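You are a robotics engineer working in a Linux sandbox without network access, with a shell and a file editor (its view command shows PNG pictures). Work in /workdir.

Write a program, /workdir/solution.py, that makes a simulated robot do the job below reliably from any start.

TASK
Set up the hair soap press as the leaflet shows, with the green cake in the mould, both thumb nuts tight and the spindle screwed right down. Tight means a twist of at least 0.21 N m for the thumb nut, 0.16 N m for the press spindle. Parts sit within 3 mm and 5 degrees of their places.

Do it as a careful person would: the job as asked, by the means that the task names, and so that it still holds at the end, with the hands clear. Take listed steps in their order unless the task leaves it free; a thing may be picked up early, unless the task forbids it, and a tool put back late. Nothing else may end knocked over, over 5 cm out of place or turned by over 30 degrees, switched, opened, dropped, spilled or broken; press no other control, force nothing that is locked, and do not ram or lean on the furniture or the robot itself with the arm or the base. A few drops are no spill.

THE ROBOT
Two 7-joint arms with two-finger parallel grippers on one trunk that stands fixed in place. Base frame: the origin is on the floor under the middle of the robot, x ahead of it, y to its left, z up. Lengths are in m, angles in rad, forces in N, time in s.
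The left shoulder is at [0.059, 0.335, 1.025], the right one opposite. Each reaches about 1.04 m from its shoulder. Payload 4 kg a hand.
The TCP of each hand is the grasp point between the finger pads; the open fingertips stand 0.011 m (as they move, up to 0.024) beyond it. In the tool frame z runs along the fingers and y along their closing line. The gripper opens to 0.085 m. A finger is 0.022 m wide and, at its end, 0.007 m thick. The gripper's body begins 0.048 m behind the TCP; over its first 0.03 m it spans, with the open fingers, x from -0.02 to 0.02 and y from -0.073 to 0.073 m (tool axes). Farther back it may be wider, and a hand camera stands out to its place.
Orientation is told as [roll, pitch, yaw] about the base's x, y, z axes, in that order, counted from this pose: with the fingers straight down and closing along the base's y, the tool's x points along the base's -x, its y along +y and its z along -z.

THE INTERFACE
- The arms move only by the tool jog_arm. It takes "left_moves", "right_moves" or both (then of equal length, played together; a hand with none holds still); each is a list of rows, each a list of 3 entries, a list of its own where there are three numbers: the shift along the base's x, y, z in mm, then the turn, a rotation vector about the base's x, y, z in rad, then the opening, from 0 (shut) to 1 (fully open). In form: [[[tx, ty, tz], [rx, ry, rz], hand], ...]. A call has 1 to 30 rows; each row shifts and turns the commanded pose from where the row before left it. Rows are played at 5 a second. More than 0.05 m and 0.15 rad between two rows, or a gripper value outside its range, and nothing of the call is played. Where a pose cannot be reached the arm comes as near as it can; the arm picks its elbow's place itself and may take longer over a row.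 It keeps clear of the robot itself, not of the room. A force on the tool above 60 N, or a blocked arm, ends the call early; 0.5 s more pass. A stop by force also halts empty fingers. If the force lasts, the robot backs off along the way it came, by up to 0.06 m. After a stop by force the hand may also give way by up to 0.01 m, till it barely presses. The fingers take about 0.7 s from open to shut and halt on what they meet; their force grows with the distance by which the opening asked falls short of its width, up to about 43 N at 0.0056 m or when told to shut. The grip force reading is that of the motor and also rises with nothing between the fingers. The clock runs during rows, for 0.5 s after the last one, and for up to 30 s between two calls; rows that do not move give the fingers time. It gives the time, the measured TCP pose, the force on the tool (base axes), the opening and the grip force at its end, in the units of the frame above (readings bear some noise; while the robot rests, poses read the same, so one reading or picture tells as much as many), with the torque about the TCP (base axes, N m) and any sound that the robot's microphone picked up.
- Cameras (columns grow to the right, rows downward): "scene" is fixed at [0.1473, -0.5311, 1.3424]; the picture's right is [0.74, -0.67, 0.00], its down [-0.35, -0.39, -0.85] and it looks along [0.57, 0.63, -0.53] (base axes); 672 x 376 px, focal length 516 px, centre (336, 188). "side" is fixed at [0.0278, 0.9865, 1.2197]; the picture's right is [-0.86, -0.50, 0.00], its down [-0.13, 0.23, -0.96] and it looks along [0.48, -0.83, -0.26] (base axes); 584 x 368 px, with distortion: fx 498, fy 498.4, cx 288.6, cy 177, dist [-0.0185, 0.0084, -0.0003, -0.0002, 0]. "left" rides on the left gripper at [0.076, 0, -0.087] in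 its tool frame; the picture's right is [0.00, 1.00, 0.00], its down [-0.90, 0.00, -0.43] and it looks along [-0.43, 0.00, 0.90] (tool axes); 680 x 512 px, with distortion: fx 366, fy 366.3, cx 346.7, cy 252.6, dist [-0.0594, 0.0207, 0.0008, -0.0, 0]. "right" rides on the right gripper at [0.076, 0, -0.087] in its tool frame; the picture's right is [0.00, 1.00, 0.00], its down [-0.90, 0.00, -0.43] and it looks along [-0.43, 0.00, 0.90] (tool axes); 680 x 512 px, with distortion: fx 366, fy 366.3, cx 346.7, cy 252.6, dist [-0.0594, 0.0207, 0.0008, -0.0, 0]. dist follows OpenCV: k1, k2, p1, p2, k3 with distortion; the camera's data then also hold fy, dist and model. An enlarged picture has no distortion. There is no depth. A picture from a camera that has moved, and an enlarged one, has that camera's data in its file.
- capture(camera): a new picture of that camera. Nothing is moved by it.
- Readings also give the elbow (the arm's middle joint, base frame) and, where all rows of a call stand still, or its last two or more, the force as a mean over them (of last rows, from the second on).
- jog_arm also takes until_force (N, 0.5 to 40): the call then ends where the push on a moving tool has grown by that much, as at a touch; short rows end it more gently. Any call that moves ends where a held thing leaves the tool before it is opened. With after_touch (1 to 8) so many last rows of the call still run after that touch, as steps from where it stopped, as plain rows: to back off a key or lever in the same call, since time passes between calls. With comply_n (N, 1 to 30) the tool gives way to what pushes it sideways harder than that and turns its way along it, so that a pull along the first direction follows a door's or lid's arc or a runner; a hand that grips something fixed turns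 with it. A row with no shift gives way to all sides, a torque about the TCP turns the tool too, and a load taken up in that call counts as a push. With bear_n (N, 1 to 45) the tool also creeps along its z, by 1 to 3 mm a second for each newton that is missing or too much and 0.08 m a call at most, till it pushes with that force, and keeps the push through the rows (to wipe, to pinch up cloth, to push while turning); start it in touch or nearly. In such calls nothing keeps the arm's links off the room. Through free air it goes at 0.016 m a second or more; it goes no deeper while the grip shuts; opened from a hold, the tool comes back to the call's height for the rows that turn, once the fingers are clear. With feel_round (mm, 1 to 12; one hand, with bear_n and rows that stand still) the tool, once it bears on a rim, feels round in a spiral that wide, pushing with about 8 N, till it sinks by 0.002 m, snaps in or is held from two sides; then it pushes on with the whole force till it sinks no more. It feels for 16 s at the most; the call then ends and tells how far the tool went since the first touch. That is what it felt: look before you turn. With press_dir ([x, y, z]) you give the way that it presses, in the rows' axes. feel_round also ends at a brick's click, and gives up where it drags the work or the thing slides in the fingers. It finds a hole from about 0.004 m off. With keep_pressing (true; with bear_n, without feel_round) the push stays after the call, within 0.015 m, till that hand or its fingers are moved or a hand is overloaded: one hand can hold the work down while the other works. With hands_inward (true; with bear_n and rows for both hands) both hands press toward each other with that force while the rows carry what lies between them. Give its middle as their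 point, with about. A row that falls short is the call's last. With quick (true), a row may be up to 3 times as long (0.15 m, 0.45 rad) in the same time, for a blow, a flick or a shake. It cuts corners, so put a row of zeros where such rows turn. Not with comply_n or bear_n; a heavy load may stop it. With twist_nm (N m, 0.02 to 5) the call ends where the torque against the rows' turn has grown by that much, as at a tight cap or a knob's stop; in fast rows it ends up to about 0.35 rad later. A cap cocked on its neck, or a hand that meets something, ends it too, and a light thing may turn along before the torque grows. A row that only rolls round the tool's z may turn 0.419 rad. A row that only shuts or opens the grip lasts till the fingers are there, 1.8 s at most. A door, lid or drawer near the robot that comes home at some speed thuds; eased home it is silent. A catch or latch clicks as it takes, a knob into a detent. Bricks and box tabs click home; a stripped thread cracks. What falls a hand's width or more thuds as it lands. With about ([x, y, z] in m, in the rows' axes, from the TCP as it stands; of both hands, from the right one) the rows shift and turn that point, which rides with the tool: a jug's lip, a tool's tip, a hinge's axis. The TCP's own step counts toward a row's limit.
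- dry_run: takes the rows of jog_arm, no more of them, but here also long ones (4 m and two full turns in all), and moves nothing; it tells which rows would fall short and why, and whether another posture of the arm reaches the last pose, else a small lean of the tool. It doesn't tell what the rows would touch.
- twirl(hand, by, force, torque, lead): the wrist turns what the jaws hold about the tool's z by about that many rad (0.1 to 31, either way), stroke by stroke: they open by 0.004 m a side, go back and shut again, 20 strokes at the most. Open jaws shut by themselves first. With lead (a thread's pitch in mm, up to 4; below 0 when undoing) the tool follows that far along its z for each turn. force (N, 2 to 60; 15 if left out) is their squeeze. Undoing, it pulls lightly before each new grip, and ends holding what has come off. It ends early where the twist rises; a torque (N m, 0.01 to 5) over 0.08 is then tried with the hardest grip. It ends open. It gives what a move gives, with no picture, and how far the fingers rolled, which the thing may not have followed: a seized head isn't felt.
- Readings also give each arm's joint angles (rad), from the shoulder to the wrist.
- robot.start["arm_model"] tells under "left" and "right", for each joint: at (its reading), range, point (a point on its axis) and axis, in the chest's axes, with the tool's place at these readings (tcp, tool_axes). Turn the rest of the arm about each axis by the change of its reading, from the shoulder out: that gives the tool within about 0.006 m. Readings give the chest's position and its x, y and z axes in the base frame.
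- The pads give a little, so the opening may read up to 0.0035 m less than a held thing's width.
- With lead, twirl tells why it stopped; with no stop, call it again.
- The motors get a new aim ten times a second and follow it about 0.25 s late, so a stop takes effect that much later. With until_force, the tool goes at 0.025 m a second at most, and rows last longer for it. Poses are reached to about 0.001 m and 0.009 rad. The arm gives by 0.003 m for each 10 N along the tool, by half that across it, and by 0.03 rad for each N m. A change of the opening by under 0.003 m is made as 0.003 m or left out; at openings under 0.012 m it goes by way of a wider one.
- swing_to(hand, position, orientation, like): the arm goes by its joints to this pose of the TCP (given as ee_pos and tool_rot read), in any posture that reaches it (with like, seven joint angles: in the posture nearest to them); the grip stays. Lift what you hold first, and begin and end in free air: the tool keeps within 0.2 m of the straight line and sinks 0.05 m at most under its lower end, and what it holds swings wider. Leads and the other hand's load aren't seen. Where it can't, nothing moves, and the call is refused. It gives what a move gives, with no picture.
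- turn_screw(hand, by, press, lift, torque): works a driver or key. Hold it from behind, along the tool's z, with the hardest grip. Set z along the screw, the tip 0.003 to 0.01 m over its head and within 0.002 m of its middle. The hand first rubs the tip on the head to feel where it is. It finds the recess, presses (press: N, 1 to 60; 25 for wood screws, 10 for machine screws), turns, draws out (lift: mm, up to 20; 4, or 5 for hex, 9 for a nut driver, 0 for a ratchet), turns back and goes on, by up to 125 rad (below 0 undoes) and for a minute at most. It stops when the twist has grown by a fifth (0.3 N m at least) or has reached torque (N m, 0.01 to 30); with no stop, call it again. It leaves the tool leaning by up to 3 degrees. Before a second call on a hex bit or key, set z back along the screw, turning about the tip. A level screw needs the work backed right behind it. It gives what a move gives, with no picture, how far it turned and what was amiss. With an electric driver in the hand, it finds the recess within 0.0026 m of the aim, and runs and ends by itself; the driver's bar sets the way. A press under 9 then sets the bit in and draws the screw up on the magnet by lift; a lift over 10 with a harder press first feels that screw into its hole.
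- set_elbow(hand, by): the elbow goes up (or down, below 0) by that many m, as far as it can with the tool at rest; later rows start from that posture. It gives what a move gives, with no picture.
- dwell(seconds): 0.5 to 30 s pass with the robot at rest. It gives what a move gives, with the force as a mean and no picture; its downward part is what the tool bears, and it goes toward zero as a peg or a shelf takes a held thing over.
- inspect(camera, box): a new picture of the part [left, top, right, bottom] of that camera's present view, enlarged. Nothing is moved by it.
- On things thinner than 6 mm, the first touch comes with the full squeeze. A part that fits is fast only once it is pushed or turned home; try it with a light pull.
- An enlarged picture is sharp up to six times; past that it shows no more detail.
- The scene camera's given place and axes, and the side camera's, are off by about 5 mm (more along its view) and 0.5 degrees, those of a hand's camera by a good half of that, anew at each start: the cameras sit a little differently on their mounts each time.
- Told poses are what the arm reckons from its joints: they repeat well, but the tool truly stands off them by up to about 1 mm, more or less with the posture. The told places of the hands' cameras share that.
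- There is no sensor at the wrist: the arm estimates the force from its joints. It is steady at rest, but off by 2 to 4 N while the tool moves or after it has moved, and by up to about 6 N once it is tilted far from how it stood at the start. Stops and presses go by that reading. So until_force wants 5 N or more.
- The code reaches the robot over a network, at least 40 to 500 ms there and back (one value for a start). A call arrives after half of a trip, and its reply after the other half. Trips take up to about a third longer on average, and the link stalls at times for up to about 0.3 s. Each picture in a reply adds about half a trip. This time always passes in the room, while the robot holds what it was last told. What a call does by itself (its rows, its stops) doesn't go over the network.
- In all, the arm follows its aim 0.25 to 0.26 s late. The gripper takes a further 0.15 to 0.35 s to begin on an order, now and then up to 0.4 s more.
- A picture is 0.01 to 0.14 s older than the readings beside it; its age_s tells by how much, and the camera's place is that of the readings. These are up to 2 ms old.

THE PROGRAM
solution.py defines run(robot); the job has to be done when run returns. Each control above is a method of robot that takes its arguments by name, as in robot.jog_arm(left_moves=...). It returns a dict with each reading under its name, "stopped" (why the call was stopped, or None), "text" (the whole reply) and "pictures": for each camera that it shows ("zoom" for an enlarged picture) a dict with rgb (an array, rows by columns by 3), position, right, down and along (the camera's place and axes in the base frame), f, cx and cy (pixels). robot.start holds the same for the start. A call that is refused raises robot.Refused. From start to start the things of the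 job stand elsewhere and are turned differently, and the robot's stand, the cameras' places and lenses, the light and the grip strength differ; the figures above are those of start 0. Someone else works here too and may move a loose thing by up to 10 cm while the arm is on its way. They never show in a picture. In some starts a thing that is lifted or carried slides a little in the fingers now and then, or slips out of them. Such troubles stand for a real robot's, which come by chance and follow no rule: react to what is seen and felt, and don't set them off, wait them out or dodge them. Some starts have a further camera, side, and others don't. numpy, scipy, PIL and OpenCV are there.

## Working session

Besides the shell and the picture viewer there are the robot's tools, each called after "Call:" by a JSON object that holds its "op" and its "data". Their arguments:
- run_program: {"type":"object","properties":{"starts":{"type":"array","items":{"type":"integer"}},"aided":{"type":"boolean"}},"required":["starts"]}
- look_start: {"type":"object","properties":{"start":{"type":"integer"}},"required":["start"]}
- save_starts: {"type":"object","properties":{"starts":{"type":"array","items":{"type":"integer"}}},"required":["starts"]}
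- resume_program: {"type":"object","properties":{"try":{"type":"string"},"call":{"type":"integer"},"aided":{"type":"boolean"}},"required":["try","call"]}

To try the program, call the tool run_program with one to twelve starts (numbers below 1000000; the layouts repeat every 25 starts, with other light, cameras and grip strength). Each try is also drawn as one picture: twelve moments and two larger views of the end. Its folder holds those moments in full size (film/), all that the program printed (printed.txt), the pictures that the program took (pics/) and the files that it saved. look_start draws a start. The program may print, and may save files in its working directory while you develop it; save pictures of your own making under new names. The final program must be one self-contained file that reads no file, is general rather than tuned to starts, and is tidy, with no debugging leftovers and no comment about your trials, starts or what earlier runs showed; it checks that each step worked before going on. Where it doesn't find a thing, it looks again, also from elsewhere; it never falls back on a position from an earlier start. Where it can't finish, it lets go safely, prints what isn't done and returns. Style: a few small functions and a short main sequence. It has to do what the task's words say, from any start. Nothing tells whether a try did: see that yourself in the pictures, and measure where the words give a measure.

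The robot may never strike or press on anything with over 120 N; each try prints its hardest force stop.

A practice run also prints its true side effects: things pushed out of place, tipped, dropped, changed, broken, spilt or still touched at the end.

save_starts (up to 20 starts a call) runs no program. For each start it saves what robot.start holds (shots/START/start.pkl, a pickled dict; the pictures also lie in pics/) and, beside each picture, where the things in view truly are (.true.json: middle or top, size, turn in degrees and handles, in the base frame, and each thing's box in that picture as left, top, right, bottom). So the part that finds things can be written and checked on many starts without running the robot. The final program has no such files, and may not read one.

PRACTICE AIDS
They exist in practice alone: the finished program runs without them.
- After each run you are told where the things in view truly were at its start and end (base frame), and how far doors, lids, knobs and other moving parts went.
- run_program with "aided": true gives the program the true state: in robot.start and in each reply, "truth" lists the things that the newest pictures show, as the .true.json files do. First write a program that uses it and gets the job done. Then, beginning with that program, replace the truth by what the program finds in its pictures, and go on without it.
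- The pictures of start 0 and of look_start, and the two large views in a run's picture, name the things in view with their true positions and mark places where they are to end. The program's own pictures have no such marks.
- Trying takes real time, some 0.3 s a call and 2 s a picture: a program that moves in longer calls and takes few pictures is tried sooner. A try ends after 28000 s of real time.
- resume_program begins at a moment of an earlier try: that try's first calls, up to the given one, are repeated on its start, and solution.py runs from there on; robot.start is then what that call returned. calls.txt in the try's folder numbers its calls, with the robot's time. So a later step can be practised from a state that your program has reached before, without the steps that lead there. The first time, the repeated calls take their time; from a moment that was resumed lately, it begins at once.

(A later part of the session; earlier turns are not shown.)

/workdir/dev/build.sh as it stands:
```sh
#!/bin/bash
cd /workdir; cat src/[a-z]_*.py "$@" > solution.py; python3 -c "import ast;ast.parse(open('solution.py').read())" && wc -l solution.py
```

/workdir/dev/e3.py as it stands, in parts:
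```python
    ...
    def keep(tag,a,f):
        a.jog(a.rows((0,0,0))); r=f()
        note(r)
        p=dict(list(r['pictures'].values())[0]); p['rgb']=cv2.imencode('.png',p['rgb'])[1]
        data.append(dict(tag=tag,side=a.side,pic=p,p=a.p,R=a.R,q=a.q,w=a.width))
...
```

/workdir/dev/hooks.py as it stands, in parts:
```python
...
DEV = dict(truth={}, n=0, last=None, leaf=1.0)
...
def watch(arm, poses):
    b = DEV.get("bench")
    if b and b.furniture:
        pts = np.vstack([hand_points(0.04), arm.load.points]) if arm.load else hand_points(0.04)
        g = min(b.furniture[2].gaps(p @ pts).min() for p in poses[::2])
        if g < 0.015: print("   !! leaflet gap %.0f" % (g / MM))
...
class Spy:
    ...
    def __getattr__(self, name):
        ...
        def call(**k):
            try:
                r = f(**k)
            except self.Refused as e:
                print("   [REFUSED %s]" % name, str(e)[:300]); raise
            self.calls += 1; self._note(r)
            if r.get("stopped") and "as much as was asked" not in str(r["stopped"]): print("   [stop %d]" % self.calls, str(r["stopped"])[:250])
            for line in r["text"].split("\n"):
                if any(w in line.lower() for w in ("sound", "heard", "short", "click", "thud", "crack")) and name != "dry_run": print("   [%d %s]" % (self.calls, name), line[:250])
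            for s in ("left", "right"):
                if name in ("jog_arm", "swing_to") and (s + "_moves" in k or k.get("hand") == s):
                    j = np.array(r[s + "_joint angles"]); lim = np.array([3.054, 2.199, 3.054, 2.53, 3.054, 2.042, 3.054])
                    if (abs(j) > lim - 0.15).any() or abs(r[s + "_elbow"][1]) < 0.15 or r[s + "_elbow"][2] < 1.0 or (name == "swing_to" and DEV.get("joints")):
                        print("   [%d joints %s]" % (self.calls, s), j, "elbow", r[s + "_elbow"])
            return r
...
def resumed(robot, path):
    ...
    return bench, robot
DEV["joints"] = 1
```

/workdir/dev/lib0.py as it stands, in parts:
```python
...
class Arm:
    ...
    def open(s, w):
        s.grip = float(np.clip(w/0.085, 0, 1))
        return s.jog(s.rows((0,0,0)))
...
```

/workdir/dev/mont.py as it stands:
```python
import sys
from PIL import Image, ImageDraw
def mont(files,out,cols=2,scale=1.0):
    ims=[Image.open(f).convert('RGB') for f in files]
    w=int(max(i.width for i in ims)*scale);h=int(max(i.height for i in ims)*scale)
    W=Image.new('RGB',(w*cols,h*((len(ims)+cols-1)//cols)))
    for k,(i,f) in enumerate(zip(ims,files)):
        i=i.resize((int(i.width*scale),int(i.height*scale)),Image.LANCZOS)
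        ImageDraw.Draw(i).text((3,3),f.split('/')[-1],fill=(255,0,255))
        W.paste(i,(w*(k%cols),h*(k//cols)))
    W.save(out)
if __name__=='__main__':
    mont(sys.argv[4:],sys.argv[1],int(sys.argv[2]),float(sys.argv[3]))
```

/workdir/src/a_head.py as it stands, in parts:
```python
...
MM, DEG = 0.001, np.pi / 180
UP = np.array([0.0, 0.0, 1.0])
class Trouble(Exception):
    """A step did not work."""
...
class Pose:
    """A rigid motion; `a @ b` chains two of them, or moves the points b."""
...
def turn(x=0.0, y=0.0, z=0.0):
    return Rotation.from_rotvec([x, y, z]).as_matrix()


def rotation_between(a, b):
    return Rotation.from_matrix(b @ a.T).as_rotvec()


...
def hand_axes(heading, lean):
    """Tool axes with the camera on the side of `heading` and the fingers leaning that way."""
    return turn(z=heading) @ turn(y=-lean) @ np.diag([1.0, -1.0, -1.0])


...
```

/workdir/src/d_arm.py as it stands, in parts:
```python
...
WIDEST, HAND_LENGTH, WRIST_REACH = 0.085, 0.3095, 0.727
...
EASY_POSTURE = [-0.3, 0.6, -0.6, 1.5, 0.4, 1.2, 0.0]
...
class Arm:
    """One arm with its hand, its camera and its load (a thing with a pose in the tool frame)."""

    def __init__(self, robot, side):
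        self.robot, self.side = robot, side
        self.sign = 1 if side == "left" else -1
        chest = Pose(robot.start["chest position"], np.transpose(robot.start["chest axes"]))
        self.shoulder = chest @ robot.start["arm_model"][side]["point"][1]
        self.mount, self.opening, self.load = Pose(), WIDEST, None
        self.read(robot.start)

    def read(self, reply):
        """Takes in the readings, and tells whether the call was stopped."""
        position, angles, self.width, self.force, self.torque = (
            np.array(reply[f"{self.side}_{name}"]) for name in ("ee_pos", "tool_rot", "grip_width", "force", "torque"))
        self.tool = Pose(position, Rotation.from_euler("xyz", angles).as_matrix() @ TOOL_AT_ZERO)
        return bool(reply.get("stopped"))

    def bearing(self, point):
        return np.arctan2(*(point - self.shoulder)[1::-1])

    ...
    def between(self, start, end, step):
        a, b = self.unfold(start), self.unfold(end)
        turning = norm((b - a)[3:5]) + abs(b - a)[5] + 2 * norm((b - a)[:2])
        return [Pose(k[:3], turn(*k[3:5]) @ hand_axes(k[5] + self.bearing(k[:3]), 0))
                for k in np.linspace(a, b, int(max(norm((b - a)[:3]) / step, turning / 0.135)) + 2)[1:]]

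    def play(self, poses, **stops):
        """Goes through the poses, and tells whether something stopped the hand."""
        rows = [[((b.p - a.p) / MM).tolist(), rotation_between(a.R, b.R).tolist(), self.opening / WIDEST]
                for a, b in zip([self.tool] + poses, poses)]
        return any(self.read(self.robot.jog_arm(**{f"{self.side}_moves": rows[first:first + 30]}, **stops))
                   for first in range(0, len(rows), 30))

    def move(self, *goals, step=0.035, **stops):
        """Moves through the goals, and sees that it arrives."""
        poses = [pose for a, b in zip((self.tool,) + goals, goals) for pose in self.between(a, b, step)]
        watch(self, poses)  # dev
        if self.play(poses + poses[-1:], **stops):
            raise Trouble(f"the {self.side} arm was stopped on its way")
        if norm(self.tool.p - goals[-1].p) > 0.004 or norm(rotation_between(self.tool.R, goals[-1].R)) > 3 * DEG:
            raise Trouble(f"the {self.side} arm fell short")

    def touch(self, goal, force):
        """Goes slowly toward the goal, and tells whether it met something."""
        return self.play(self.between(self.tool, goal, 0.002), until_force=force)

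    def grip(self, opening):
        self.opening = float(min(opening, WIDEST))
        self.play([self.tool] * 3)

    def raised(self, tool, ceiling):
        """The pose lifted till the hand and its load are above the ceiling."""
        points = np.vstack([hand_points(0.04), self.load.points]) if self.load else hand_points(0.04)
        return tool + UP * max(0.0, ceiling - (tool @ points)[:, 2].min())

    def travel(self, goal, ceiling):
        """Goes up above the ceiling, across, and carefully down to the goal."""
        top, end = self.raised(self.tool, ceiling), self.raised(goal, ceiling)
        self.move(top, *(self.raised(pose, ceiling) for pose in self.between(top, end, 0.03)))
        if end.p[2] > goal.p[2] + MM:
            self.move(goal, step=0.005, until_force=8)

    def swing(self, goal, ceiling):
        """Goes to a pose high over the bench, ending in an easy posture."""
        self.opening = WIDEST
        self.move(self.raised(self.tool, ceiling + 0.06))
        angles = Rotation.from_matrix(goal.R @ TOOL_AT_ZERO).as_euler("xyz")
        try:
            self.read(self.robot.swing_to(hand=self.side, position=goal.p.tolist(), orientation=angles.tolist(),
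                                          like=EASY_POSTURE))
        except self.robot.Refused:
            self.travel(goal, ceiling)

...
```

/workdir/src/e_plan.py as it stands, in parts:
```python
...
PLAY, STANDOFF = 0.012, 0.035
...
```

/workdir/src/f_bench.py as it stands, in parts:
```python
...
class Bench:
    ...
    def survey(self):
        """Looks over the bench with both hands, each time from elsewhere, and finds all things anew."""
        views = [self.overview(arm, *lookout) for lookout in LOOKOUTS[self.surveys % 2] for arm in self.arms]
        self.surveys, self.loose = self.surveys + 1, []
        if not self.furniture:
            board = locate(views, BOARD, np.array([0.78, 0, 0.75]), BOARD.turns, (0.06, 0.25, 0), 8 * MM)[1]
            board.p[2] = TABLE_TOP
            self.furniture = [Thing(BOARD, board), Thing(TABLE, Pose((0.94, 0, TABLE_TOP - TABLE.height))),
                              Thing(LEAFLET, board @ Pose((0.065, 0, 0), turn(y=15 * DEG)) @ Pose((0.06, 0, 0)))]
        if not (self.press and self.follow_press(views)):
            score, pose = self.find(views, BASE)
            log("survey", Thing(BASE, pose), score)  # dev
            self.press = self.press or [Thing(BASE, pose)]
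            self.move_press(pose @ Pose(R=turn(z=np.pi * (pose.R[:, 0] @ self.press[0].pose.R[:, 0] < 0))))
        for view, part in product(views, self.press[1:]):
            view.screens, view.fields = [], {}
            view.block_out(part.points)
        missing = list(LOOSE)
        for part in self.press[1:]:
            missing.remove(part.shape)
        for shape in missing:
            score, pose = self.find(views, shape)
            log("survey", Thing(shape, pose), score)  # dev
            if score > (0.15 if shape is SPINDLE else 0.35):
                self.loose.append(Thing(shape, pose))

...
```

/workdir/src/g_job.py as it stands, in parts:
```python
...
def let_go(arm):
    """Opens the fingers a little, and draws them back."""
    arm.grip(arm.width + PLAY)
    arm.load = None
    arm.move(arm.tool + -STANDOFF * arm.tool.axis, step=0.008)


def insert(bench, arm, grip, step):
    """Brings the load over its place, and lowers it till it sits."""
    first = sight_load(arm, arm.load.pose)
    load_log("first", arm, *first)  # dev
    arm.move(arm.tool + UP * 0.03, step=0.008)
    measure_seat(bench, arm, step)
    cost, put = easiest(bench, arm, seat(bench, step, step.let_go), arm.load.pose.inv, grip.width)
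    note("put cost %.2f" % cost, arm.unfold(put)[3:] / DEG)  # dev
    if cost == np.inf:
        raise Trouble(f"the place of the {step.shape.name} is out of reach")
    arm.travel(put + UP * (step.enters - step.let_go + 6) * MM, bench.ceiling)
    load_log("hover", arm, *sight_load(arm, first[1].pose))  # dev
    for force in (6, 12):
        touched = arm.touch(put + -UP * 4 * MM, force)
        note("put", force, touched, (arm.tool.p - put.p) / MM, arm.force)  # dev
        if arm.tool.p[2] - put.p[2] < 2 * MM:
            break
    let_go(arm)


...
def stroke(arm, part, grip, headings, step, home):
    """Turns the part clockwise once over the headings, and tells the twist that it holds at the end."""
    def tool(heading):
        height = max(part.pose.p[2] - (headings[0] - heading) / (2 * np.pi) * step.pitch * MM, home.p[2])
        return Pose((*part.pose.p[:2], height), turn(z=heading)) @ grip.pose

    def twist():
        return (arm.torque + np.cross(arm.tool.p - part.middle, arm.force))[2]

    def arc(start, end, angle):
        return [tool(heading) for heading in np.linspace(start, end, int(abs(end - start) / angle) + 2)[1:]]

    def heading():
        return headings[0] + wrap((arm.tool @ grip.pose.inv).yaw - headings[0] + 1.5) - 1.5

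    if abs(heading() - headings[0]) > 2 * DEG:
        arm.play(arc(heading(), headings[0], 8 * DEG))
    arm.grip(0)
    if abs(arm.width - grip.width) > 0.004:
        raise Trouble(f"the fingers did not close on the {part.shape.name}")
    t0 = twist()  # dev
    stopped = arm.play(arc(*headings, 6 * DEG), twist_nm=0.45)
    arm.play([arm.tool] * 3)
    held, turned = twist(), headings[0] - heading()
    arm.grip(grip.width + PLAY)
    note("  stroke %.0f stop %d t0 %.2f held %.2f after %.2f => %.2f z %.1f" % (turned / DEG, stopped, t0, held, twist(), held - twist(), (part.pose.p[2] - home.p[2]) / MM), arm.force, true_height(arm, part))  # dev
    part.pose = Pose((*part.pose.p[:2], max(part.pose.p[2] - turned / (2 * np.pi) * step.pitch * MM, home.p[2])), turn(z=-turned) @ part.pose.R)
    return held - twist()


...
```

Call:
{"op": "run_program", "data": {"starts": [8], "aided": true}}

```text
start 8: the program ran to its end; ended at 363 s after 125 calls; force stops 0; side effects: none; picture: runs/015_start8/film.png
truly, at the start (base frame, m): press base middle [0.718, -0.065, 0.808], turned -175.0 degrees; flower die middle [0.648, 0.08, 0.763], turned -42.0 degrees; mould ring middle [0.79, 0.064, 0.776], turned -105.0 degrees; soap cake middle [0.616, 0.192, 0.761], turned -102.0 degrees; press piston middle [0.76, 0.162, 0.77], turned -31.0 degrees; press bridge middle [0.565, -0.089, 0.761], turned -88.0 degrees; thumb nut middle [0.556, -0.228, 0.761], turned -154.0 degrees; thumb nut middle [0.581, -0.317, 0.761], turned 82.0 degrees; press spindle middle [0.727, -0.257, 0.788], turned -92.0 degrees
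truly, at the end (base frame, m): press base middle [0.718, -0.065, 0.808], turned -175.0 degrees; flower die middle [0.718, -0.064, 0.772], turned 18.0 degrees; mould ring middle [0.79, 0.064, 0.776], turned -105.0 degrees; soap cake middle [0.616, 0.192, 0.761], turned -102.0 degrees; press piston middle [0.76, 0.162, 0.77], turned -31.0 degrees; press bridge middle [0.565, -0.089, 0.761], turned -88.0 degrees; thumb nut middle [0.556, -0.228, 0.761], turned -154.0 degrees; thumb nut middle [0.581, -0.317, 0.761], turned 82.0 degrees; press spindle middle [0.727, -0.257, 0.788], turned -92.0 degrees; parts stand middle [0.727, -0.257, 0.766], turned -92.0 degrees; shampoo bar middle [0.638, -0.39, 0.755], turned -94.0 degrees; work board middle [0.777, -0.078, 0.749], turned -92.0 degrees; hair oil carton middle [0.758, -0.385, 0.756], turned -94.0 degrees; leaflet middle [0.94, -0.083, 0.887], turned -92.0 degrees; green mailer left inner wall middle [0.658, -0.501, 0.746], turned to 0.0 degrees (shut 90.0, open 0.0)
truly, parts that move: green mailer left inner wall turns from 90 (shut) to 0 (open) degrees: 0 at the start, 0 to 0 on the way, 0 at the end; green mailer left front ear turns from 90 (shut) to 0 (open) degrees: -0 at the start, -0 to -0 on the way, -0 at the end; green mailer left wall top turns from 90 (shut) to 0 (open) degrees: 0 at the start, 0 to 0 on the way, 0 at the end; green mailer left outer wall turns from 90 (shut) to 0 (open) degrees: -0 at the start, -0 to -0 on the way, -0 at the end; green mailer front wall turns from 90 (shut) to 0 (open) degrees: 0 at the start, 0 to 0 on the way, 0 at the end; green mailer left back ear turns from 90 (shut) to 0 (open) degrees: 0 at the start, 0 to 0 on the way, 0 at the end
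.51] elbow [0.2781, 0.288, 1.382]
   [112 joints right] [ 0.21  0.56 -0.25  1.25  0.31  1.03 -0.51] elbow [0.279, -0.29, 1.382]
base press base 0.57 [718 -67 807] tilt 0.0 err [-0.3 -2.1 -0.9] tilt 0 rel [-0.3  1.5  0.7] yaw -0.22
survey press bridge 0.76 [566 -92 762] tilt 0.0 err [ 1.1 -3.2  0.6] tilt 0
survey flower die 0.77 [718 -67 770] tilt 0.0 err [-0.3 -2.9 -1.6] tilt 0
survey press piston 0.67 [761 159 767] tilt 0.0 err [ 1.2 -3.3 -2.8] tilt 0
survey soap cake 0.66 [617 190 757] tilt 15.2 err [ 1.  -2.5 -3.8] tilt 16
survey mould ring 0.71 [791  61 773] tilt 0.0 err [ 1.2 -2.7 -2.7] tilt 0
survey thumb nut 0.86 [ 582 -320  757] tilt 10.8 err [ 1.4 -2.9 -4.4] tilt 0
survey thumb nut 0.80 [ 556 -230  761] tilt 0.0 err [ 0.3 -2.3 -0.4] tilt 0
survey hair oil carton 0.77 [ 757 -389  754] tilt 0.0 err [-0.9 -3.6 -2.3] tilt 0
survey shampoo bar 0.78 [ 637 -392  754] tilt 0.0 err [-1.4 -2.1 -0.7] tilt 0
survey parts stand 0.51 [ 725 -260  764] tilt 3.7 err [-1.9 -3.4 -2.2] tilt 0
survey press spindle 0.55 [ 470 -503  769] tilt 67.9 err [-256.9 -245.9  -18.7] tilt 0
Trying again: no grip reaches both the flower die and its place.
   [115 joints left] [-1.09 -0.31 -1.38  2.31 -0.18  0.15 -0.23] elbow [-0.0111, 0.2151, 1.424]
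   [118 joints right] [-1.1  -0.31 -1.38  2.31 -0.19  0.14 -0.22] elbow [-0.01, -0.217, 1.424]
   [121 joints left] [ 0.28  0.3  -0.16  1.7   0.33  0.76 -0.62] elbow [0.1809, 0.301, 1.4269]
   [124 joints right] [ 0.27  0.3  -0.17  1.7   0.33  0.76 -0.62] elbow [0.1809, -0.3018, 1.4269]
base press base 0.59 [718 -68 807] tilt 0.0 err [-0.4 -3.3 -1.3] tilt 0 rel [-0.2 -1.2 -0.4] yaw 0.26
survey press bridge 0.83 [565 -92 759] tilt 0.0 err [-0.5 -2.9 -2.1] tilt 0
survey flower die 0.80 [718 -68 771] tilt 0.0 err [-0.1 -3.6 -1.4] tilt 0
survey press piston 0.67 [763 160 765] tilt 0.0 err [ 2.6 -2.2 -4.9] tilt 0
survey soap cake 0.65 [618 190 757] tilt 12.9 err [ 1.8 -1.7 -4.1] tilt 16
survey mould ring 0.67 [793  60 771] tilt 3.3 err [ 2.8 -3.6 -4.8] tilt 0
survey thumb nut 0.84 [ 556 -232  760] tilt 10.8 err [ 0.3 -3.6 -0.8] tilt 0
survey thumb nut 0.76 [ 580 -319  761] tilt 0.0 err [-1.3 -2.1 -0.1] tilt 0
survey hair oil carton 0.70 [ 754 -386  759] tilt 0.0 err [-4.2 -0.8  3.2] tilt 0
survey shampoo bar 0.78 [ 637 -394  753] tilt 0.0 err [-1.  -3.5 -2.3] tilt 0
survey parts stand 0.48 [ 726 -261  765] tilt 0.0 err [-1.3 -3.8 -0.7] tilt 0
survey press spindle 0.67 [ 726 -261  786] tilt 0.0 err [-0.5 -3.8 -2.1] tilt 0
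Not done: gave up.
```

```bash
cd /workdir && head -60 runs/015_start8/printed.txt | cut -c1-200; ls runs/015_start8
```

```text
   [2 joints left] [-1.1  -0.32 -1.38  2.31 -0.26  0.15 -0.15] elbow [-0.012, 0.211, 1.422]
calibrated left 0.8781702518463135
   [7 joints right] [-1.09 -0.31 -1.37  2.32 -0.26  0.14 -0.15] elbow [-0.0119, -0.215, 1.4227]
calibrated right 0.8711995124816895
   [12 joints left] [-1.1  -0.32 -1.38  2.31 -0.26  0.15 -0.15] elbow [-0.012, 0.211, 1.422]
   [15 joints right] [-1.09 -0.31 -1.37  2.31 -0.26  0.14 -0.15] elbow [-0.0119, -0.215, 1.4227]
   [18 joints left] [ 0.26  0.3  -0.18  1.7   0.34  0.76 -0.62] elbow [0.1811, 0.3041, 1.4271]
   [21 joints right] [ 0.27  0.3  -0.17  1.69  0.33  0.77 -0.61] elbow [0.1822, -0.3018, 1.4271]
survey press base 0.60 [719 -65 806] tilt 0.0 err [ 0.6 -0.2 -1.5] tilt 0
survey press bridge 0.88 [565 -90 759] tilt 0.0 err [ 0.4 -1.3 -1.6] tilt 0
survey flower die 0.77 [649  80 761] tilt 2.5 err [ 0.5  0.1 -1.5] tilt 0
survey press piston 0.70 [761 162 767] tilt 0.0 err [ 1.4  0.3 -2.9] tilt 0
survey soap cake 0.67 [617 192 757] tilt 17.4 err [ 1.1 -0.4 -3.6] tilt 16
survey mould ring 0.67 [790  63 774] tilt 5.7 err [-0.4 -1.3 -2.1] tilt 0
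survey thumb nut 0.83 [ 556 -229  759] tilt 0.0 err [ 0.3 -1.3 -1.6] tilt 0
survey thumb nut 0.76 [ 580 -321  760] tilt 19.0 err [-0.5 -4.1 -1.4] tilt 0
survey hair oil carton 0.73 [ 758 -386  754] tilt 0.0 err [ 0.3 -0.9 -1.5] tilt 0
survey shampoo bar 0.78 [ 639 -392  752] tilt 0.0 err [ 0.9 -1.7 -2.9] tilt 0
survey parts stand 0.45 [ 727 -258  765] tilt 0.0 err [-0.  -1.  -1.5] tilt 0
survey press spindle 0.67 [ 727 -258  786] tilt 0.0 err [ 0.  -1.2 -1.8] tilt 0
   [24 joints right] [-0.55  0.47 -0.32  1.32  0.14  1.37 -0.11] elbow [0.2189, -0.435, 1.4]
   [25 joints left] [ 0.86  0.86  0.07  1.03  0.61  1.   -1.33] elbow [0.2719, 0.0921, 1.3001]
calibrate press base 0.68 [719 -65 808] tilt 0.0 err [ 0.8  0.3 -0.4] tilt 0
calibrated press base 0.70 [718 -65 808] tilt 0.1 err [ 0.2 -0.3  0.1] tilt 0
   [34 joints left] [-0.56  0.47 -0.32  1.32  0.14  1.37 -0.11] elbow [0.217, 0.4338, 1.4011]
calibrate press base 0.65 [717 -66 807] tilt 0.0 err [-0.5 -0.6 -1.1] tilt 0
calibrated press base 0.69 [718 -66 806] tilt 0.3 err [ 0.1 -1.5 -1.5] tilt 0
=== checkpoint 1 calls 42 time 108.9 real 76 cpu 37
plan flower die cost 0.24 right grip 1 lean 12 [  6.75 -12.76  -3.83]
   [43 joints right] [ 1.11  0.65  0.55  1.88  0.68 -0.09 -1.09] elbow [0.1802, -0.1011, 1.3569]
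measure flower die 0.70 [648  78 762] tilt 0.0 err [ 0.3 -1.6 -1.2] tilt 0
plan flower die cost 0.24 right grip 1 lean 12 [ 7.63 -9.26  4.64]
again flower die -0.00 [648  78 762] tilt 0.0 err [-74.7  27.4  -1.2] tilt 0
Trying again: the flower die has been moved.
   [53 joints left] [-0.1   0.03 -0.1   2.14  0.01  0.37 -0.01] elbow [0.0708, 0.337, 1.445]
   [56 joints right] [-0.04  0.02 -0.03  2.14 -0.01  0.36  0.02] elbow [0.07, -0.3358, 1.4451]
   [59 joints left] [ 0.21  0.56 -0.25  1.25  0.31  1.03 -0.52] elbow [0.2781, 0.29, 1.3819]
   [62 joints right] [ 0.21  0.56 -0.24  1.25  0.31  1.03 -0.52] elbow [0.2779, -0.2879, 1.3821]
base press base 0.55 [719 -68 805] tilt 0.0 err [ 1.  -3.4 -2.5] tilt 0 rel [ 0.8 -1.7 -1. ] yaw -0.16
survey press bridge 0.77 [566 -92 761] tilt 0.0 err [ 1.2 -3.5 -0.1] tilt 0
survey flower die 0.77 [723  47 761] tilt 3.2 err [ 0.1 -3.6 -2.1] tilt 0
survey press piston 0.67 [761 159 767] tilt 0.0 err [ 1.3 -3.4 -3.3] tilt 0
survey soap cake 0.65 [617 191 757] tilt 11.9 err [ 0.6 -1.5 -3.7] tilt 16
survey mould ring 0.69 [792  62 772] tilt 0.0 err [ 1.6 -2.4 -3.6] tilt 0
survey thumb nut 0.85 [ 582 -320  759] tilt 11.7 err [ 1.  -2.8 -2.3] tilt 0
survey thumb nut 0.81 [ 556 -230  760] tilt 11.1 err [-0.2 -1.6 -0.5] tilt 0
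survey hair oil carton 0.77 [ 757 -389  754] tilt 0.0 err [-0.9 -3.6 -2. ] tilt 0
survey shampoo bar 0.78 [ 637 -392  754] tilt 0.0 err [-1.2 -2.4 -0.9] tilt 0
survey parts stand 0.54 [ 726 -260  764] tilt 0.0 err [-0.9 -3.3 -2.5] tilt 0
survey press spindle 0.50 [ 468 -504  774] tilt 65.9 err [-259.2 -246.6  -14.2] tilt 0
plan flower die cost 0.65 right grip 1 lean 12 [  7.54 -13.06   3.45]
   [65 joints left] [-0.55  0.47 -0.31  1.32  0.13  1.37 -0.11] elbow [0.218, 0.433, 1.4009]
   [66 joints right] [ 1.08  0.75  0.65  1.82  0.62 -0.17 -1.09] elbow [0.2039, -0.078, 1.3288]
measure flower die 0.70 [723  49 762] tilt 0.0 err [ 0.3 -2.4 -0.8] tilt 0
  neighbour mould ring 0.60 [791  62 774] tilt 0.0 err [ 0.7 -1.8 -2. ] tilt 0
plan flower die cost 1.06 right grip 3 lean 36 [ 17.95 -31.21   0.06]
again flower die 0.72 [723  49 762] tilt 0.0 err [ 0.1 -1.7 -1.1] tilt 0
width 0.0488 tool error [-0.21 -0.59  1.17]
load first 0.68 shift [0.41 0.13 0.77] tilt [-0.07 -0.36 -0.05] width 0.0488  TRUE [ 1.03 -0.49 -0.21] tilt 0 vs 0.4
base press base 0.70 [719 -67 806] tilt 0.0 err [ 0.5 -1.9 -1.8] tilt 0 rel [-0.4  1.5  0.7] yaw 0.33
calls.txt
film
film.png
pics
printed.txt
solution.py
state1.pkl
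v000_die.jpg
v001_die.jpg
v002_die.jpg
v003_die.jpg
v004_die.jpg
v005_die.jpg
```

```bash
cd /workdir && sed -n 61,75p runs/015_start8/printed.txt | cut -c1-200; python3 dev/mont.py /tmp/m.png 3 0.75 runs/015_start8/v00*.jpg
```

```text
put cost 0.37 [35.87  3.03 73.34]
load hover 0.61 shift [-0.01 -0.17 -0.1 ] tilt [-0.05 -0.55 -0.04] width 0.0488  TRUE [ 0.83  0.36 -0.05] tilt 1 vs 0.3
put 6 True [ 0.76 -0.99  4.66] [-1.6  0.9  2.9]
put 12 False [-0.84  1.81  0.36] [-1.3  1.4  7. ]
Trying again: the right arm fell short.
   [91 joints left] [-1.09 -0.31 -1.37  2.31 -0.22  0.15 -0.19] elbow [-0.0111, 0.2159, 1.4241]
   [94 joints right] [-1.09 -0.31 -1.37  2.31 -0.26  0.14 -0.14] elbow [-0.0109, -0.2159, 1.4239]
   [97 joints left] [ 0.29  0.3  -0.15  1.7   0.32  0.76 -0.61] elbow [0.1808, 0.3001, 1.4271]
   [100 joints right] [ 0.28  0.3  -0.16  1.7   0.33  0.76 -0.62] elbow [0.181, -0.301, 1.4268]
base press base 0.59 [718 -69 806] tilt 0.0 err [ 0.1 -3.5 -1.6] tilt 0 rel [-0.6 -1.6  0.2] yaw -0.07
survey press bridge 0.83 [566 -92 760] tilt 0.0 err [ 0.8 -3.1 -1.4] tilt 0
survey flower die 0.82 [718 -68 771] tilt 0.0 err [ 0.1 -3.8 -1.2] tilt 0
survey press piston 0.68 [763 160 765] tilt 0.0 err [ 2.9 -2.4 -4.9] tilt 0
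survey soap cake 0.66 [618 190 757] tilt 12.9 err [ 2.1 -2.  -4. ] tilt 16
survey mould ring 0.67 [791  59 773] tilt 6.3 err [ 1.  -5.1 -3.3] tilt 0
```

View /tmp/m.png

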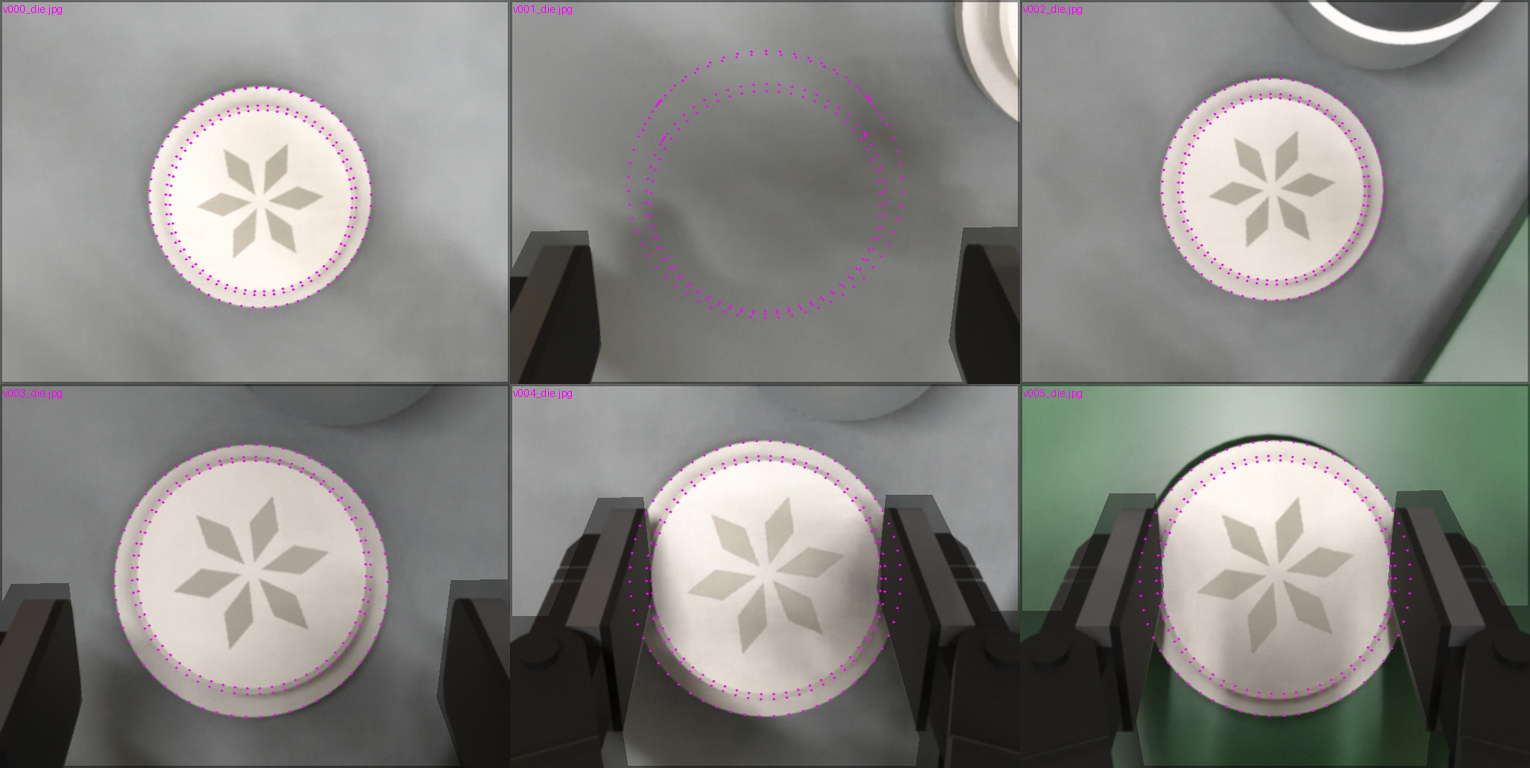

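```bash
cd /workdir && cat > dev/x2.py <<'E'
def run(robot):
    DEV["joints"] = 0
    bench, robot = resumed(robot, "/workdir/runs/015_start8/state1.pkl")
    arm = bench.arms[1]
    for lean, h in ((12, 0), (36, 50), (36, -40)):
        goal = Pose((0.66, -0.09, 0.93), hand_axes(arm.bearing(np.array([0.66, -0.09, 0])) + h * DEG, lean * DEG))
        arm.play(arm.between(arm.tool, goal + UP * 0.05, 0.03))
        e = lambda g: print("  ", np.round((arm.tool.p - g.p) / MM, 2), np.round(rotation_between(g.R, arm.tool.R) / DEG, 2), arm.force)
        print("lean", lean, h); e(goal + UP * 0.05)
        arm.play(arm.between(arm.tool, goal, 0.005) + [goal], until_force=8); e(goal)
        arm.play([arm.tool] * 3); e(goal)
        for k in range(3):
            arm.play([goal] * 2); e(goal)
        for k in range(3):
            rows = [[[0, 0, -2], [0, 0, 0], 1]] * 3
            arm.read(robot.jog_arm(right_moves=rows, until_force=6)); goal = goal + -UP * 0.006; e(goal)
        for d in ((1, 0, 0), (1, 0, 0), (-1, 0, 0), (-1, 0, 0), (0, 1, 0), (0, 1, 0), (0, -1, 0), (0, -1, 0)):
            arm.read(robot.jog_arm(right_moves=[[list(d), [0, 0, 0], 1]] + [[[0, 0, 0], [0, 0, 0], 1]])); goal = goal + np.array(d) * MM; print(d, end=""); e(goal)
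    g = Pose((0.66, -0.2, 0.80), hand_axes(0, 0.2))
    arm.play(arm.between(arm.tool, g + UP * 0.1, 0.03) + arm.between(g + UP * 0.1, g, 0.01))
    r = robot.jog_arm(right_moves=[[[0, 0, -2], [0, 0, 0], 1]] * 30, until_force=6)
    print(r["text"])
E
dev/build.sh dev/hooks.py dev/x2.py
```

```text
1134 solution.py
```

Call:
{"op": "resume_program", "data": {"try": "015_start8", "call": 42, "aided": true}}

```text
start 8: the program ran to its end; ended at 193 s after 53 calls; force stops 0; side effects: pr board is still touched; picture: runs/016_start8/film.png
truly, at the start (base frame, m): press base middle [0.718, -0.065, 0.808], turned -175.0 degrees; flower die middle [0.648, 0.08, 0.763], turned -42.0 degrees; mould ring middle [0.79, 0.064, 0.776], turned -105.0 degrees; soap cake middle [0.616, 0.192, 0.761], turned -102.0 degrees; press piston middle [0.76, 0.162, 0.77], turned -31.0 degrees; press bridge middle [0.565, -0.089, 0.761], turned -88.0 degrees; thumb nut middle [0.556, -0.228, 0.761], turned -154.0 degrees; thumb nut middle [0.581, -0.317, 0.761], turned 82.0 degrees; press spindle middle [0.727, -0.257, 0.788], turned -92.0 degrees
truly, at the end (base frame, m): press base middle [0.718, -0.065, 0.808], turned -175.0 degrees; flower die middle [0.648, 0.08, 0.763], turned -42.0 degrees; mould ring middle [0.79, 0.064, 0.776], turned -105.0 degrees; soap cake middle [0.616, 0.192, 0.761], turned -102.0 degrees; press piston middle [0.76, 0.162, 0.77], turned -31.0 degrees; press bridge middle [0.565, -0.089, 0.761], turned -88.0 degrees; thumb nut middle [0.556, -0.228, 0.761], turned -154.0 degrees; thumb nut middle [0.581, -0.317, 0.761], turned 82.0 degrees; press spindle middle [0.727, -0.257, 0.788], turned -92.0 degrees; parts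 stand middle [0.727, -0.257, 0.766], turned -92.0 degrees; work board middle [0.777, -0.078, 0.749], turned -92.0 degrees; shampoo bar middle [0.638, -0.39, 0.755], turned -94.0 degrees; hair oil carton middle [0.758, -0.385, 0.756], turned -94.0 degrees; green mailer left inner wall middle [0.658, -0.501, 0.746], turned to 0.0 degrees (shut 90.0, open 0.0); leaflet middle [0.94, -0.083, 0.887], turned -92.0 degrees; green mailer left front ear middle [0.572, -0.58, 0.746], turned to -0.0 degrees (shut 90.0, open 0.0)
truly, parts that move: green mailer left inner wall turns from 90 (shut) to 0 (open) degrees: 0 at the start, 0 to 0 on the way, 0 at the end; green mailer left front ear turns from 90 (shut) to 0 (open) degrees: -0 at the start, -0 to -0 on the way, -0 at the end; green mailer left wall top turns from 90 (shut) to 0 (open) degrees: 0 at the start, 0 to 0 on the way, 0 at the end; green mailer left outer wall turns from 90 (shut) to 0 (open) degrees: -0 at the start, -0 to -0 on the way, -0 at the end; green mailer front wall turns from 90 (shut) to 0 (open) degrees: 0 at the start, 0 to 0 on the way, 0 at the end; green mailer left back ear turns from 90 (shut) to 0 (open) degrees: 0 at the start, 0 to 0 on the way, 0 at the end
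(1, 0, 0)   [ 0.2  1.3 -0.1] [-0.16  0.49 -0.22] [-0.5  0.7  1.6]
(1, 0, 0)   [0.2 0.1 0.1] [-0.16  0.49 -0.22] [0.3 1.5 1.5]
(-1, 0, 0)   [0.  0.8 0. ] [-0.05  0.46 -0.22] [-0.9  1.   0.5]
(-1, 0, 0)   [-0.1  0.4 -0.1] [-0.16  0.49 -0.22] [-0.7  0.1  0.2]
(0, 1, 0)   [ 0.   0.6 -0.2] [-0.16  0.49 -0.22] [-1.3 -0.6  0. ]
(0, 1, 0)   [-0.4  0.5  0.1] [-0.16  0.49 -0.22] [-1.7 -0.4 -0.1]
(0, -1, 0)   [-0.2  0.4  0.1] [-0.16  0.49 -0.22] [-0.7 -0.4 -1.2]
(0, -1, 0)   [ 0.   0.3 -0.2] [-0.16  0.49 -0.22] [-0.3 -0.2 -0.1]
lean 36 -40
   [0.4 0.9 0.3] [-0.19 -0.28  0.36] [ 0.   1.2 -1.5]
   [-0.2 -1.  -0.5] [ 0.14 -0.03 -0.1 ] [ 0.3  0.1 -1.3]
   [-0.1 -0.9 -0.2] [ 0.14 -0.03 -0.22] [ 0.4  0.1 -1.2]
   [-0.1  0.2 -0.4] [ 0.14 -0.03 -0.22] [ 0.1  0.1 -0.7]
   [0.2 0.3 0.5] [-0.2   0.14  0.32] [-0.1 -1.1 -1.1]
   [ 0.5  0.6 -0.5] [-0.18  0.2  -0.2 ] [ 0.2  0.  -0.4]
   [ 0.3 -0.4 -0.9] [-0.18  0.2  -0.2 ] [0.1 1.7 0.3]
   [ 0.1 -0.1 -0.4] [-0.18  0.2  -0.2 ] [ 0.4 -1.5  0.3]
   [ 0.4  0.1 -0.1] [-0.18  0.2  -0.09] [ 1.3 -1.5 -0.4]
(1, 0, 0)   [0.5 0.  0. ] [-0.18  0.2  -0.2 ] [ 1.3 -0.8 -0.6]
(1, 0, 0)   [ 0.4  0.  -0.2] [-0.18  0.2  -0.2 ] [ 1.  -0.7 -0.9]
(-1, 0, 0)   [ 0.4  0.3 -0.1] [-0.18  0.2  -0.2 ] [ 0.3 -0.7 -0.9]
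(-1, 0, 0)   [ 0.4 -0.2  0.1] [-0.18  0.2  -0.2 ] [ 1.1 -0.3 -2. ]
(0, 1, 0)   [0.2 0.  0.1] [-0.18  0.2  -0.2 ] [ 1.3  0.  -1.3]
(0, 1, 0)   [ 0.  -0.1 -0.2] [-0.18  0.2  -0.2 ] [ 0.5  0.3 -0.9]
(0, -1, 0)   [ 0.1 -0.3 -0.2] [-0.18  0.2  -0.2 ] [ 0.9  0.7 -1. ]
(0, -1, 0)   [ 0.2  0.  -0.2] [-0.18  0.2  -0.2 ] [ 0.4 -0.2 -1.6]
time: 192.7
left_ee_pos: [0.5199, 0.4999, 1.0304]
left_tool_rot: [0.001, 0.003, -2.796]
left_force: [-1.8, 1.0, 0.2]
left_torque: [0.03, -0.45, -0.11]
left_grip_width: 0.0851
left_grasp_force: 0.1
left_joint angles: [-0.555, 0.469, -0.321, 1.323, 0.145, 1.368, -0.108]
left_elbow: [0.2169, 0.434, 1.4011]
right_ee_pos: [0.66, -0.1991, 0.7668]
right_tool_rot: [-0.001, 0.201, -3.14]
right_force: [-0.2, 0.6, 0.4]
right_torque: [-0.13, 0.13, 0.03]
right_grip_width: 0.0851
right_grasp_force: 0.7
right_joint angles: [-0.026, 0.96, -0.482, 1.431, 0.688, 0.719, -0.731]
right_elbow: [0.4031, -0.345, 1.269]
right joints allow a turn about the tool's z of: [3.491, -4.014]
chest position: [-0.0001, -0.0, 1.0247]
chest axes: [[1.0, 0.0, 0.0], [0.0, 1.0, 0.0], [0.0, 0.0, 1.0]]
stopped in row 20 (right hand): the force on the tool changed by as much as was asked; the commanded pose now lies on the row's line, as far along as the tool got
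```

```bash
cd /workdir && head -38 runs/016_start8/printed.txt
```

```text
lean 12 0
   [ 0.5 -0.5 -0. ] [0.09 0.07 0.11] [-0.9 -0.6 -1.9]
   [ 0.3 -0.4 -0.2] [ 0.09  0.07 -0.01] [-0.4 -0.1  1.1]
   [ 0.3 -0.3  0.1] [ 0.09  0.07 -0.01] [-0.4 -0.1  1.1]
   [ 0.3 -0.3  0.1] [ 0.09  0.07 -0.01] [-0.4 -0.2  1. ]
   [-0.7  0.6  0.2] [ 0.09  0.07 -0.01] [ 0.  -0.1  1.1]
   [ 0.3 -0.3 -0.7] [-0.39 -0.07  0.  ] [ 0.2 -0.4  1.2]
   [ 0.1 -0.6 -0.9] [-0.44  0.04  0.  ] [-1.2  1.3  1.8]
   [ 0.3 -0.2 -0.9] [-0.39 -0.07  0.12] [-1.2 -1.3  1.4]
   [ 0.5 -0.2 -0.7] [-0.44  0.03  0.12] [ 0.1 -1.3  1.2]
(1, 0, 0)   [ 0.5  0.3 -0.3] [-0.39 -0.07  0.  ] [-0.8 -0.4 -0.6]
(1, 0, 0)   [ 0.5  0.2 -0.3] [-0.39 -0.07  0.  ] [-0.9  0.  -0.4]
(-1, 0, 0)   [ 0.4 -0.1 -0.2] [-0.39 -0.07  0.  ] [-0.5  0.  -0.9]
(-1, 0, 0)   [ 0.4 -0.1 -0.2] [-0.39 -0.07  0.  ] [0.2 0.  0.4]
(0, 1, 0)   [ 0.2  0.1 -0.2] [-0.39 -0.07  0.  ] [0.  0.5 0.1]
(0, 1, 0)   [ 0.1 -0.3 -0.2] [-0.39 -0.07  0.  ] [0.3 0.1 0.7]
(0, -1, 0)   [ 0.3 -0.4 -0.2] [-0.39 -0.07  0.  ] [-0.6  0.1  0.2]
(0, -1, 0)   [ 0.4 -0.3 -0.1] [-0.39 -0.07  0.  ] [-0.4 -0.1  0.6]
lean 36 50
   [ 0.4 -0.4  0.1] [-0.06 -0.13 -0.11] [0.  1.5 0.6]
   [ 0.7 -0.3 -0.6] [ 0.44  0.1  -0.13] [-1.5 -0.1  1.1]
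   [ 0.7 -0.4 -0.7] [ 0.41  0.01 -0.19] [-1.4 -0.2  1. ]
   [-0.2  0.4 -0.5] [-0.05 -0.08  0.21] [-1.3  0.2 -0.1]
   [-0.1 -0.8  0.4] [-0.05 -0.08  0.21] [-1.3  0.   1. ]
   [-0.1  0.5  0.2] [-0.16  0.49 -0.22] [-1.2  1.   1.3]
   [ 0.   0.2 -0.2] [-0.16  0.49 -0.22] [-0.7  0.2  1.1]
   [-0.1  0.4 -0.1] [-0.16  0.49 -0.22] [-0.3  0.4  2.6]
   [0.2 0.9 0.2] [-0.16  0.49 -0.22] [-0.7  0.7  1.4]
(1, 0, 0)   [ 0.2  1.3 -0.1] [-0.16  0.49 -0.22] [-0.5  0.7  1.6]
(1, 0, 0)   [0.2 0.1 0.1] [-0.16  0.49 -0.22] [0.3 1.5 1.5]
(-1, 0, 0)   [0.  0.8 0. ] [-0.05  0.46 -0.22] [-0.9  1.   0.5]
(-1, 0, 0)   [-0.1  0.4 -0.1] [-0.16  0.49 -0.22] [-0.7  0.1  0.2]
(0, 1, 0)   [ 0.   0.6 -0.2] [-0.16  0.49 -0.22] [-1.3 -0.6  0. ]
(0, 1, 0)   [-0.4  0.5  0.1] [-0.16  0.49 -0.22] [-1.7 -0.4 -0.1]
(0, -1, 0)   [-0.2  0.4  0.1] [-0.16  0.49 -0.22] [-0.7 -0.4 -1.2]
(0, -1, 0)   [ 0.   0.3 -0.2] [-0.16  0.49 -0.22] [-0.3 -0.2 -0.1]
lean 36 -40
   [0.4 0.9 0.3] [-0.19 -0.28  0.36] [ 0.   1.2 -1.5]
```

```bash
cd /workdir && python3 - <<'E'
p='src/d_arm.py'; s=open(p).read()
s=s.replace('''    """One arm with its hand, its camera and its load (a thing with a pose in the tool frame)."""''','''    """One arm with its tool pose as read and as commanded (aim), its camera and its load (posed in the tool frame)."""''')
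s=s.replace('''        self.read(robot.start)

''','''        self.read(robot.start)
        self.aim = self.tool

''')
a=s.index("    def play(self"); b=s.index("    def raised(")
s=s[:a]+'''    def play(self, poses, **stops):
        """Goes through the poses, and tells whether something stopped the hand."""
        rows = [[((b.p - a.p) / MM).tolist(), rotation_between(a.R, b.R).tolist(), self.opening / WIDEST]
                for a, b in zip([self.aim] + poses, poses)]
        stopped = any(self.read(self.robot.jog_arm(**{f"{self.side}_moves": rows[first:first + 30]}, **stops))
                      for first in range(0, len(rows), 30))
        self.aim = self.tool if stopped else poses[-1]
        return stopped

    def follow(self, poses, **stops):
        """Goes through the poses in free air, and sees that it arrives."""
        watch(self, poses)  # dev
        if self.play(poses + poses[-1:], **stops):
            raise Trouble(f"the {self.side} arm was stopped on its way")
        shift, twist = self.tool.p - self.aim.p, rotation_between(self.aim.R, self.tool.R)
        if norm(shift) > 0.005 or norm(twist) > 3 * DEG:
            self.aim = self.tool
            raise Trouble(f"the {self.side} arm fell short")
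        self.aim = Pose(self.aim.p + 0.3 * shift, turn(*0.3 * twist) @ self.aim.R)

    def move(self, *goals, step=0.035, **stops):
        self.follow([pose for a, b in zip((self.aim,) + goals, goals) for pose in self.between(a, b, step)], **stops)

    def lower(self, height, force):
        """Lowers the tool slowly to that height, and tells whether it met something."""
        return self.play(self.between(self.aim, self.aim + UP * (height - self.aim.p[2]), 0.002), until_force=force)

    def grip(self, opening):
        self.opening = float(min(opening, WIDEST))
        self.play([self.aim] * 3)

'''+s[b:]
s=s.replace("top, end = self.raised(self.tool, ceiling), self.raised(goal, ceiling)","top, end = self.raised(self.aim, ceiling), self.raised(goal, ceiling)")
s=s.replace("self.move(self.raised(self.tool, ceiling + 0.06))","self.move(self.raised(self.aim, ceiling + 0.06))")
s=s.replace('''                                          like=EASY_POSTURE))
''','''                                          like=EASY_POSTURE))
            self.aim = self.tool
''')
open(p,'w').write(s)
p='src/g_job.py'; s=open(p).read()
s=s.replace("arm.move(arm.tool + -STANDOFF * arm.tool.axis, step=0.008)","arm.move(arm.aim + -STANDOFF * arm.aim.axis, step=0.008)")
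s=s.replace("arm.move(arm.tool + UP * 0.03, step=0.008)","arm.move(arm.aim + UP * 0.03, step=0.008)")
s=s.replace("touched = arm.touch(put + -UP * 4 * MM, force)","touched = arm.lower(put.p[2] - force * 0.5 * MM, force)")
s=s.replace("(arm.tool @ grip.pose.inv).yaw","(arm.aim @ grip.pose.inv).yaw")
s=s.replace("arm.play(arc(heading(), headings[0], 8 * DEG))","arm.follow(arc(heading(), headings[0], 8 * DEG))")
s=s.replace("arm.play([arm.tool] * 3)","arm.play([arm.aim] * 3)")
open(p,'w').write(s)
p='dev/hooks.py'; s=open(p).read()
s=s.replace('DEV["joints"] = 1','''def keep(tag, views):
    pickle.dump([dict(rgb=cv2.imencode(".png", np.clip(v.rgb, 0, 255).round().astype(np.uint8))[1], free=cv2.imencode(".png", v.free)[1], p=v.camera.p, R=v.camera.R, f=v.f, centre=v.centre) for v in views] + [dict(DEV["truth"])], open("k%03d_%s.pkl" % (DEV["n"], tag), "wb")); DEV["n"] += 1''')
s=s.replace('abs(r[s + "_elbow"][1]) < 0.15','abs(r[s + "_elbow"][1]) < 0.05')
open(p,'w').write(s)
p='src/f_bench.py'; s=open(p).read()
s=s.replace('''        self.surveys, self.loose = self.surveys + 1, []
''','''        self.surveys, self.loose = self.surveys + 1, []
        keep("survey", views)  # dev
''')
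open(p,'w').write(s)
E
dev/build.sh dev/hooks.py
```

```text
1123 solution.py
```

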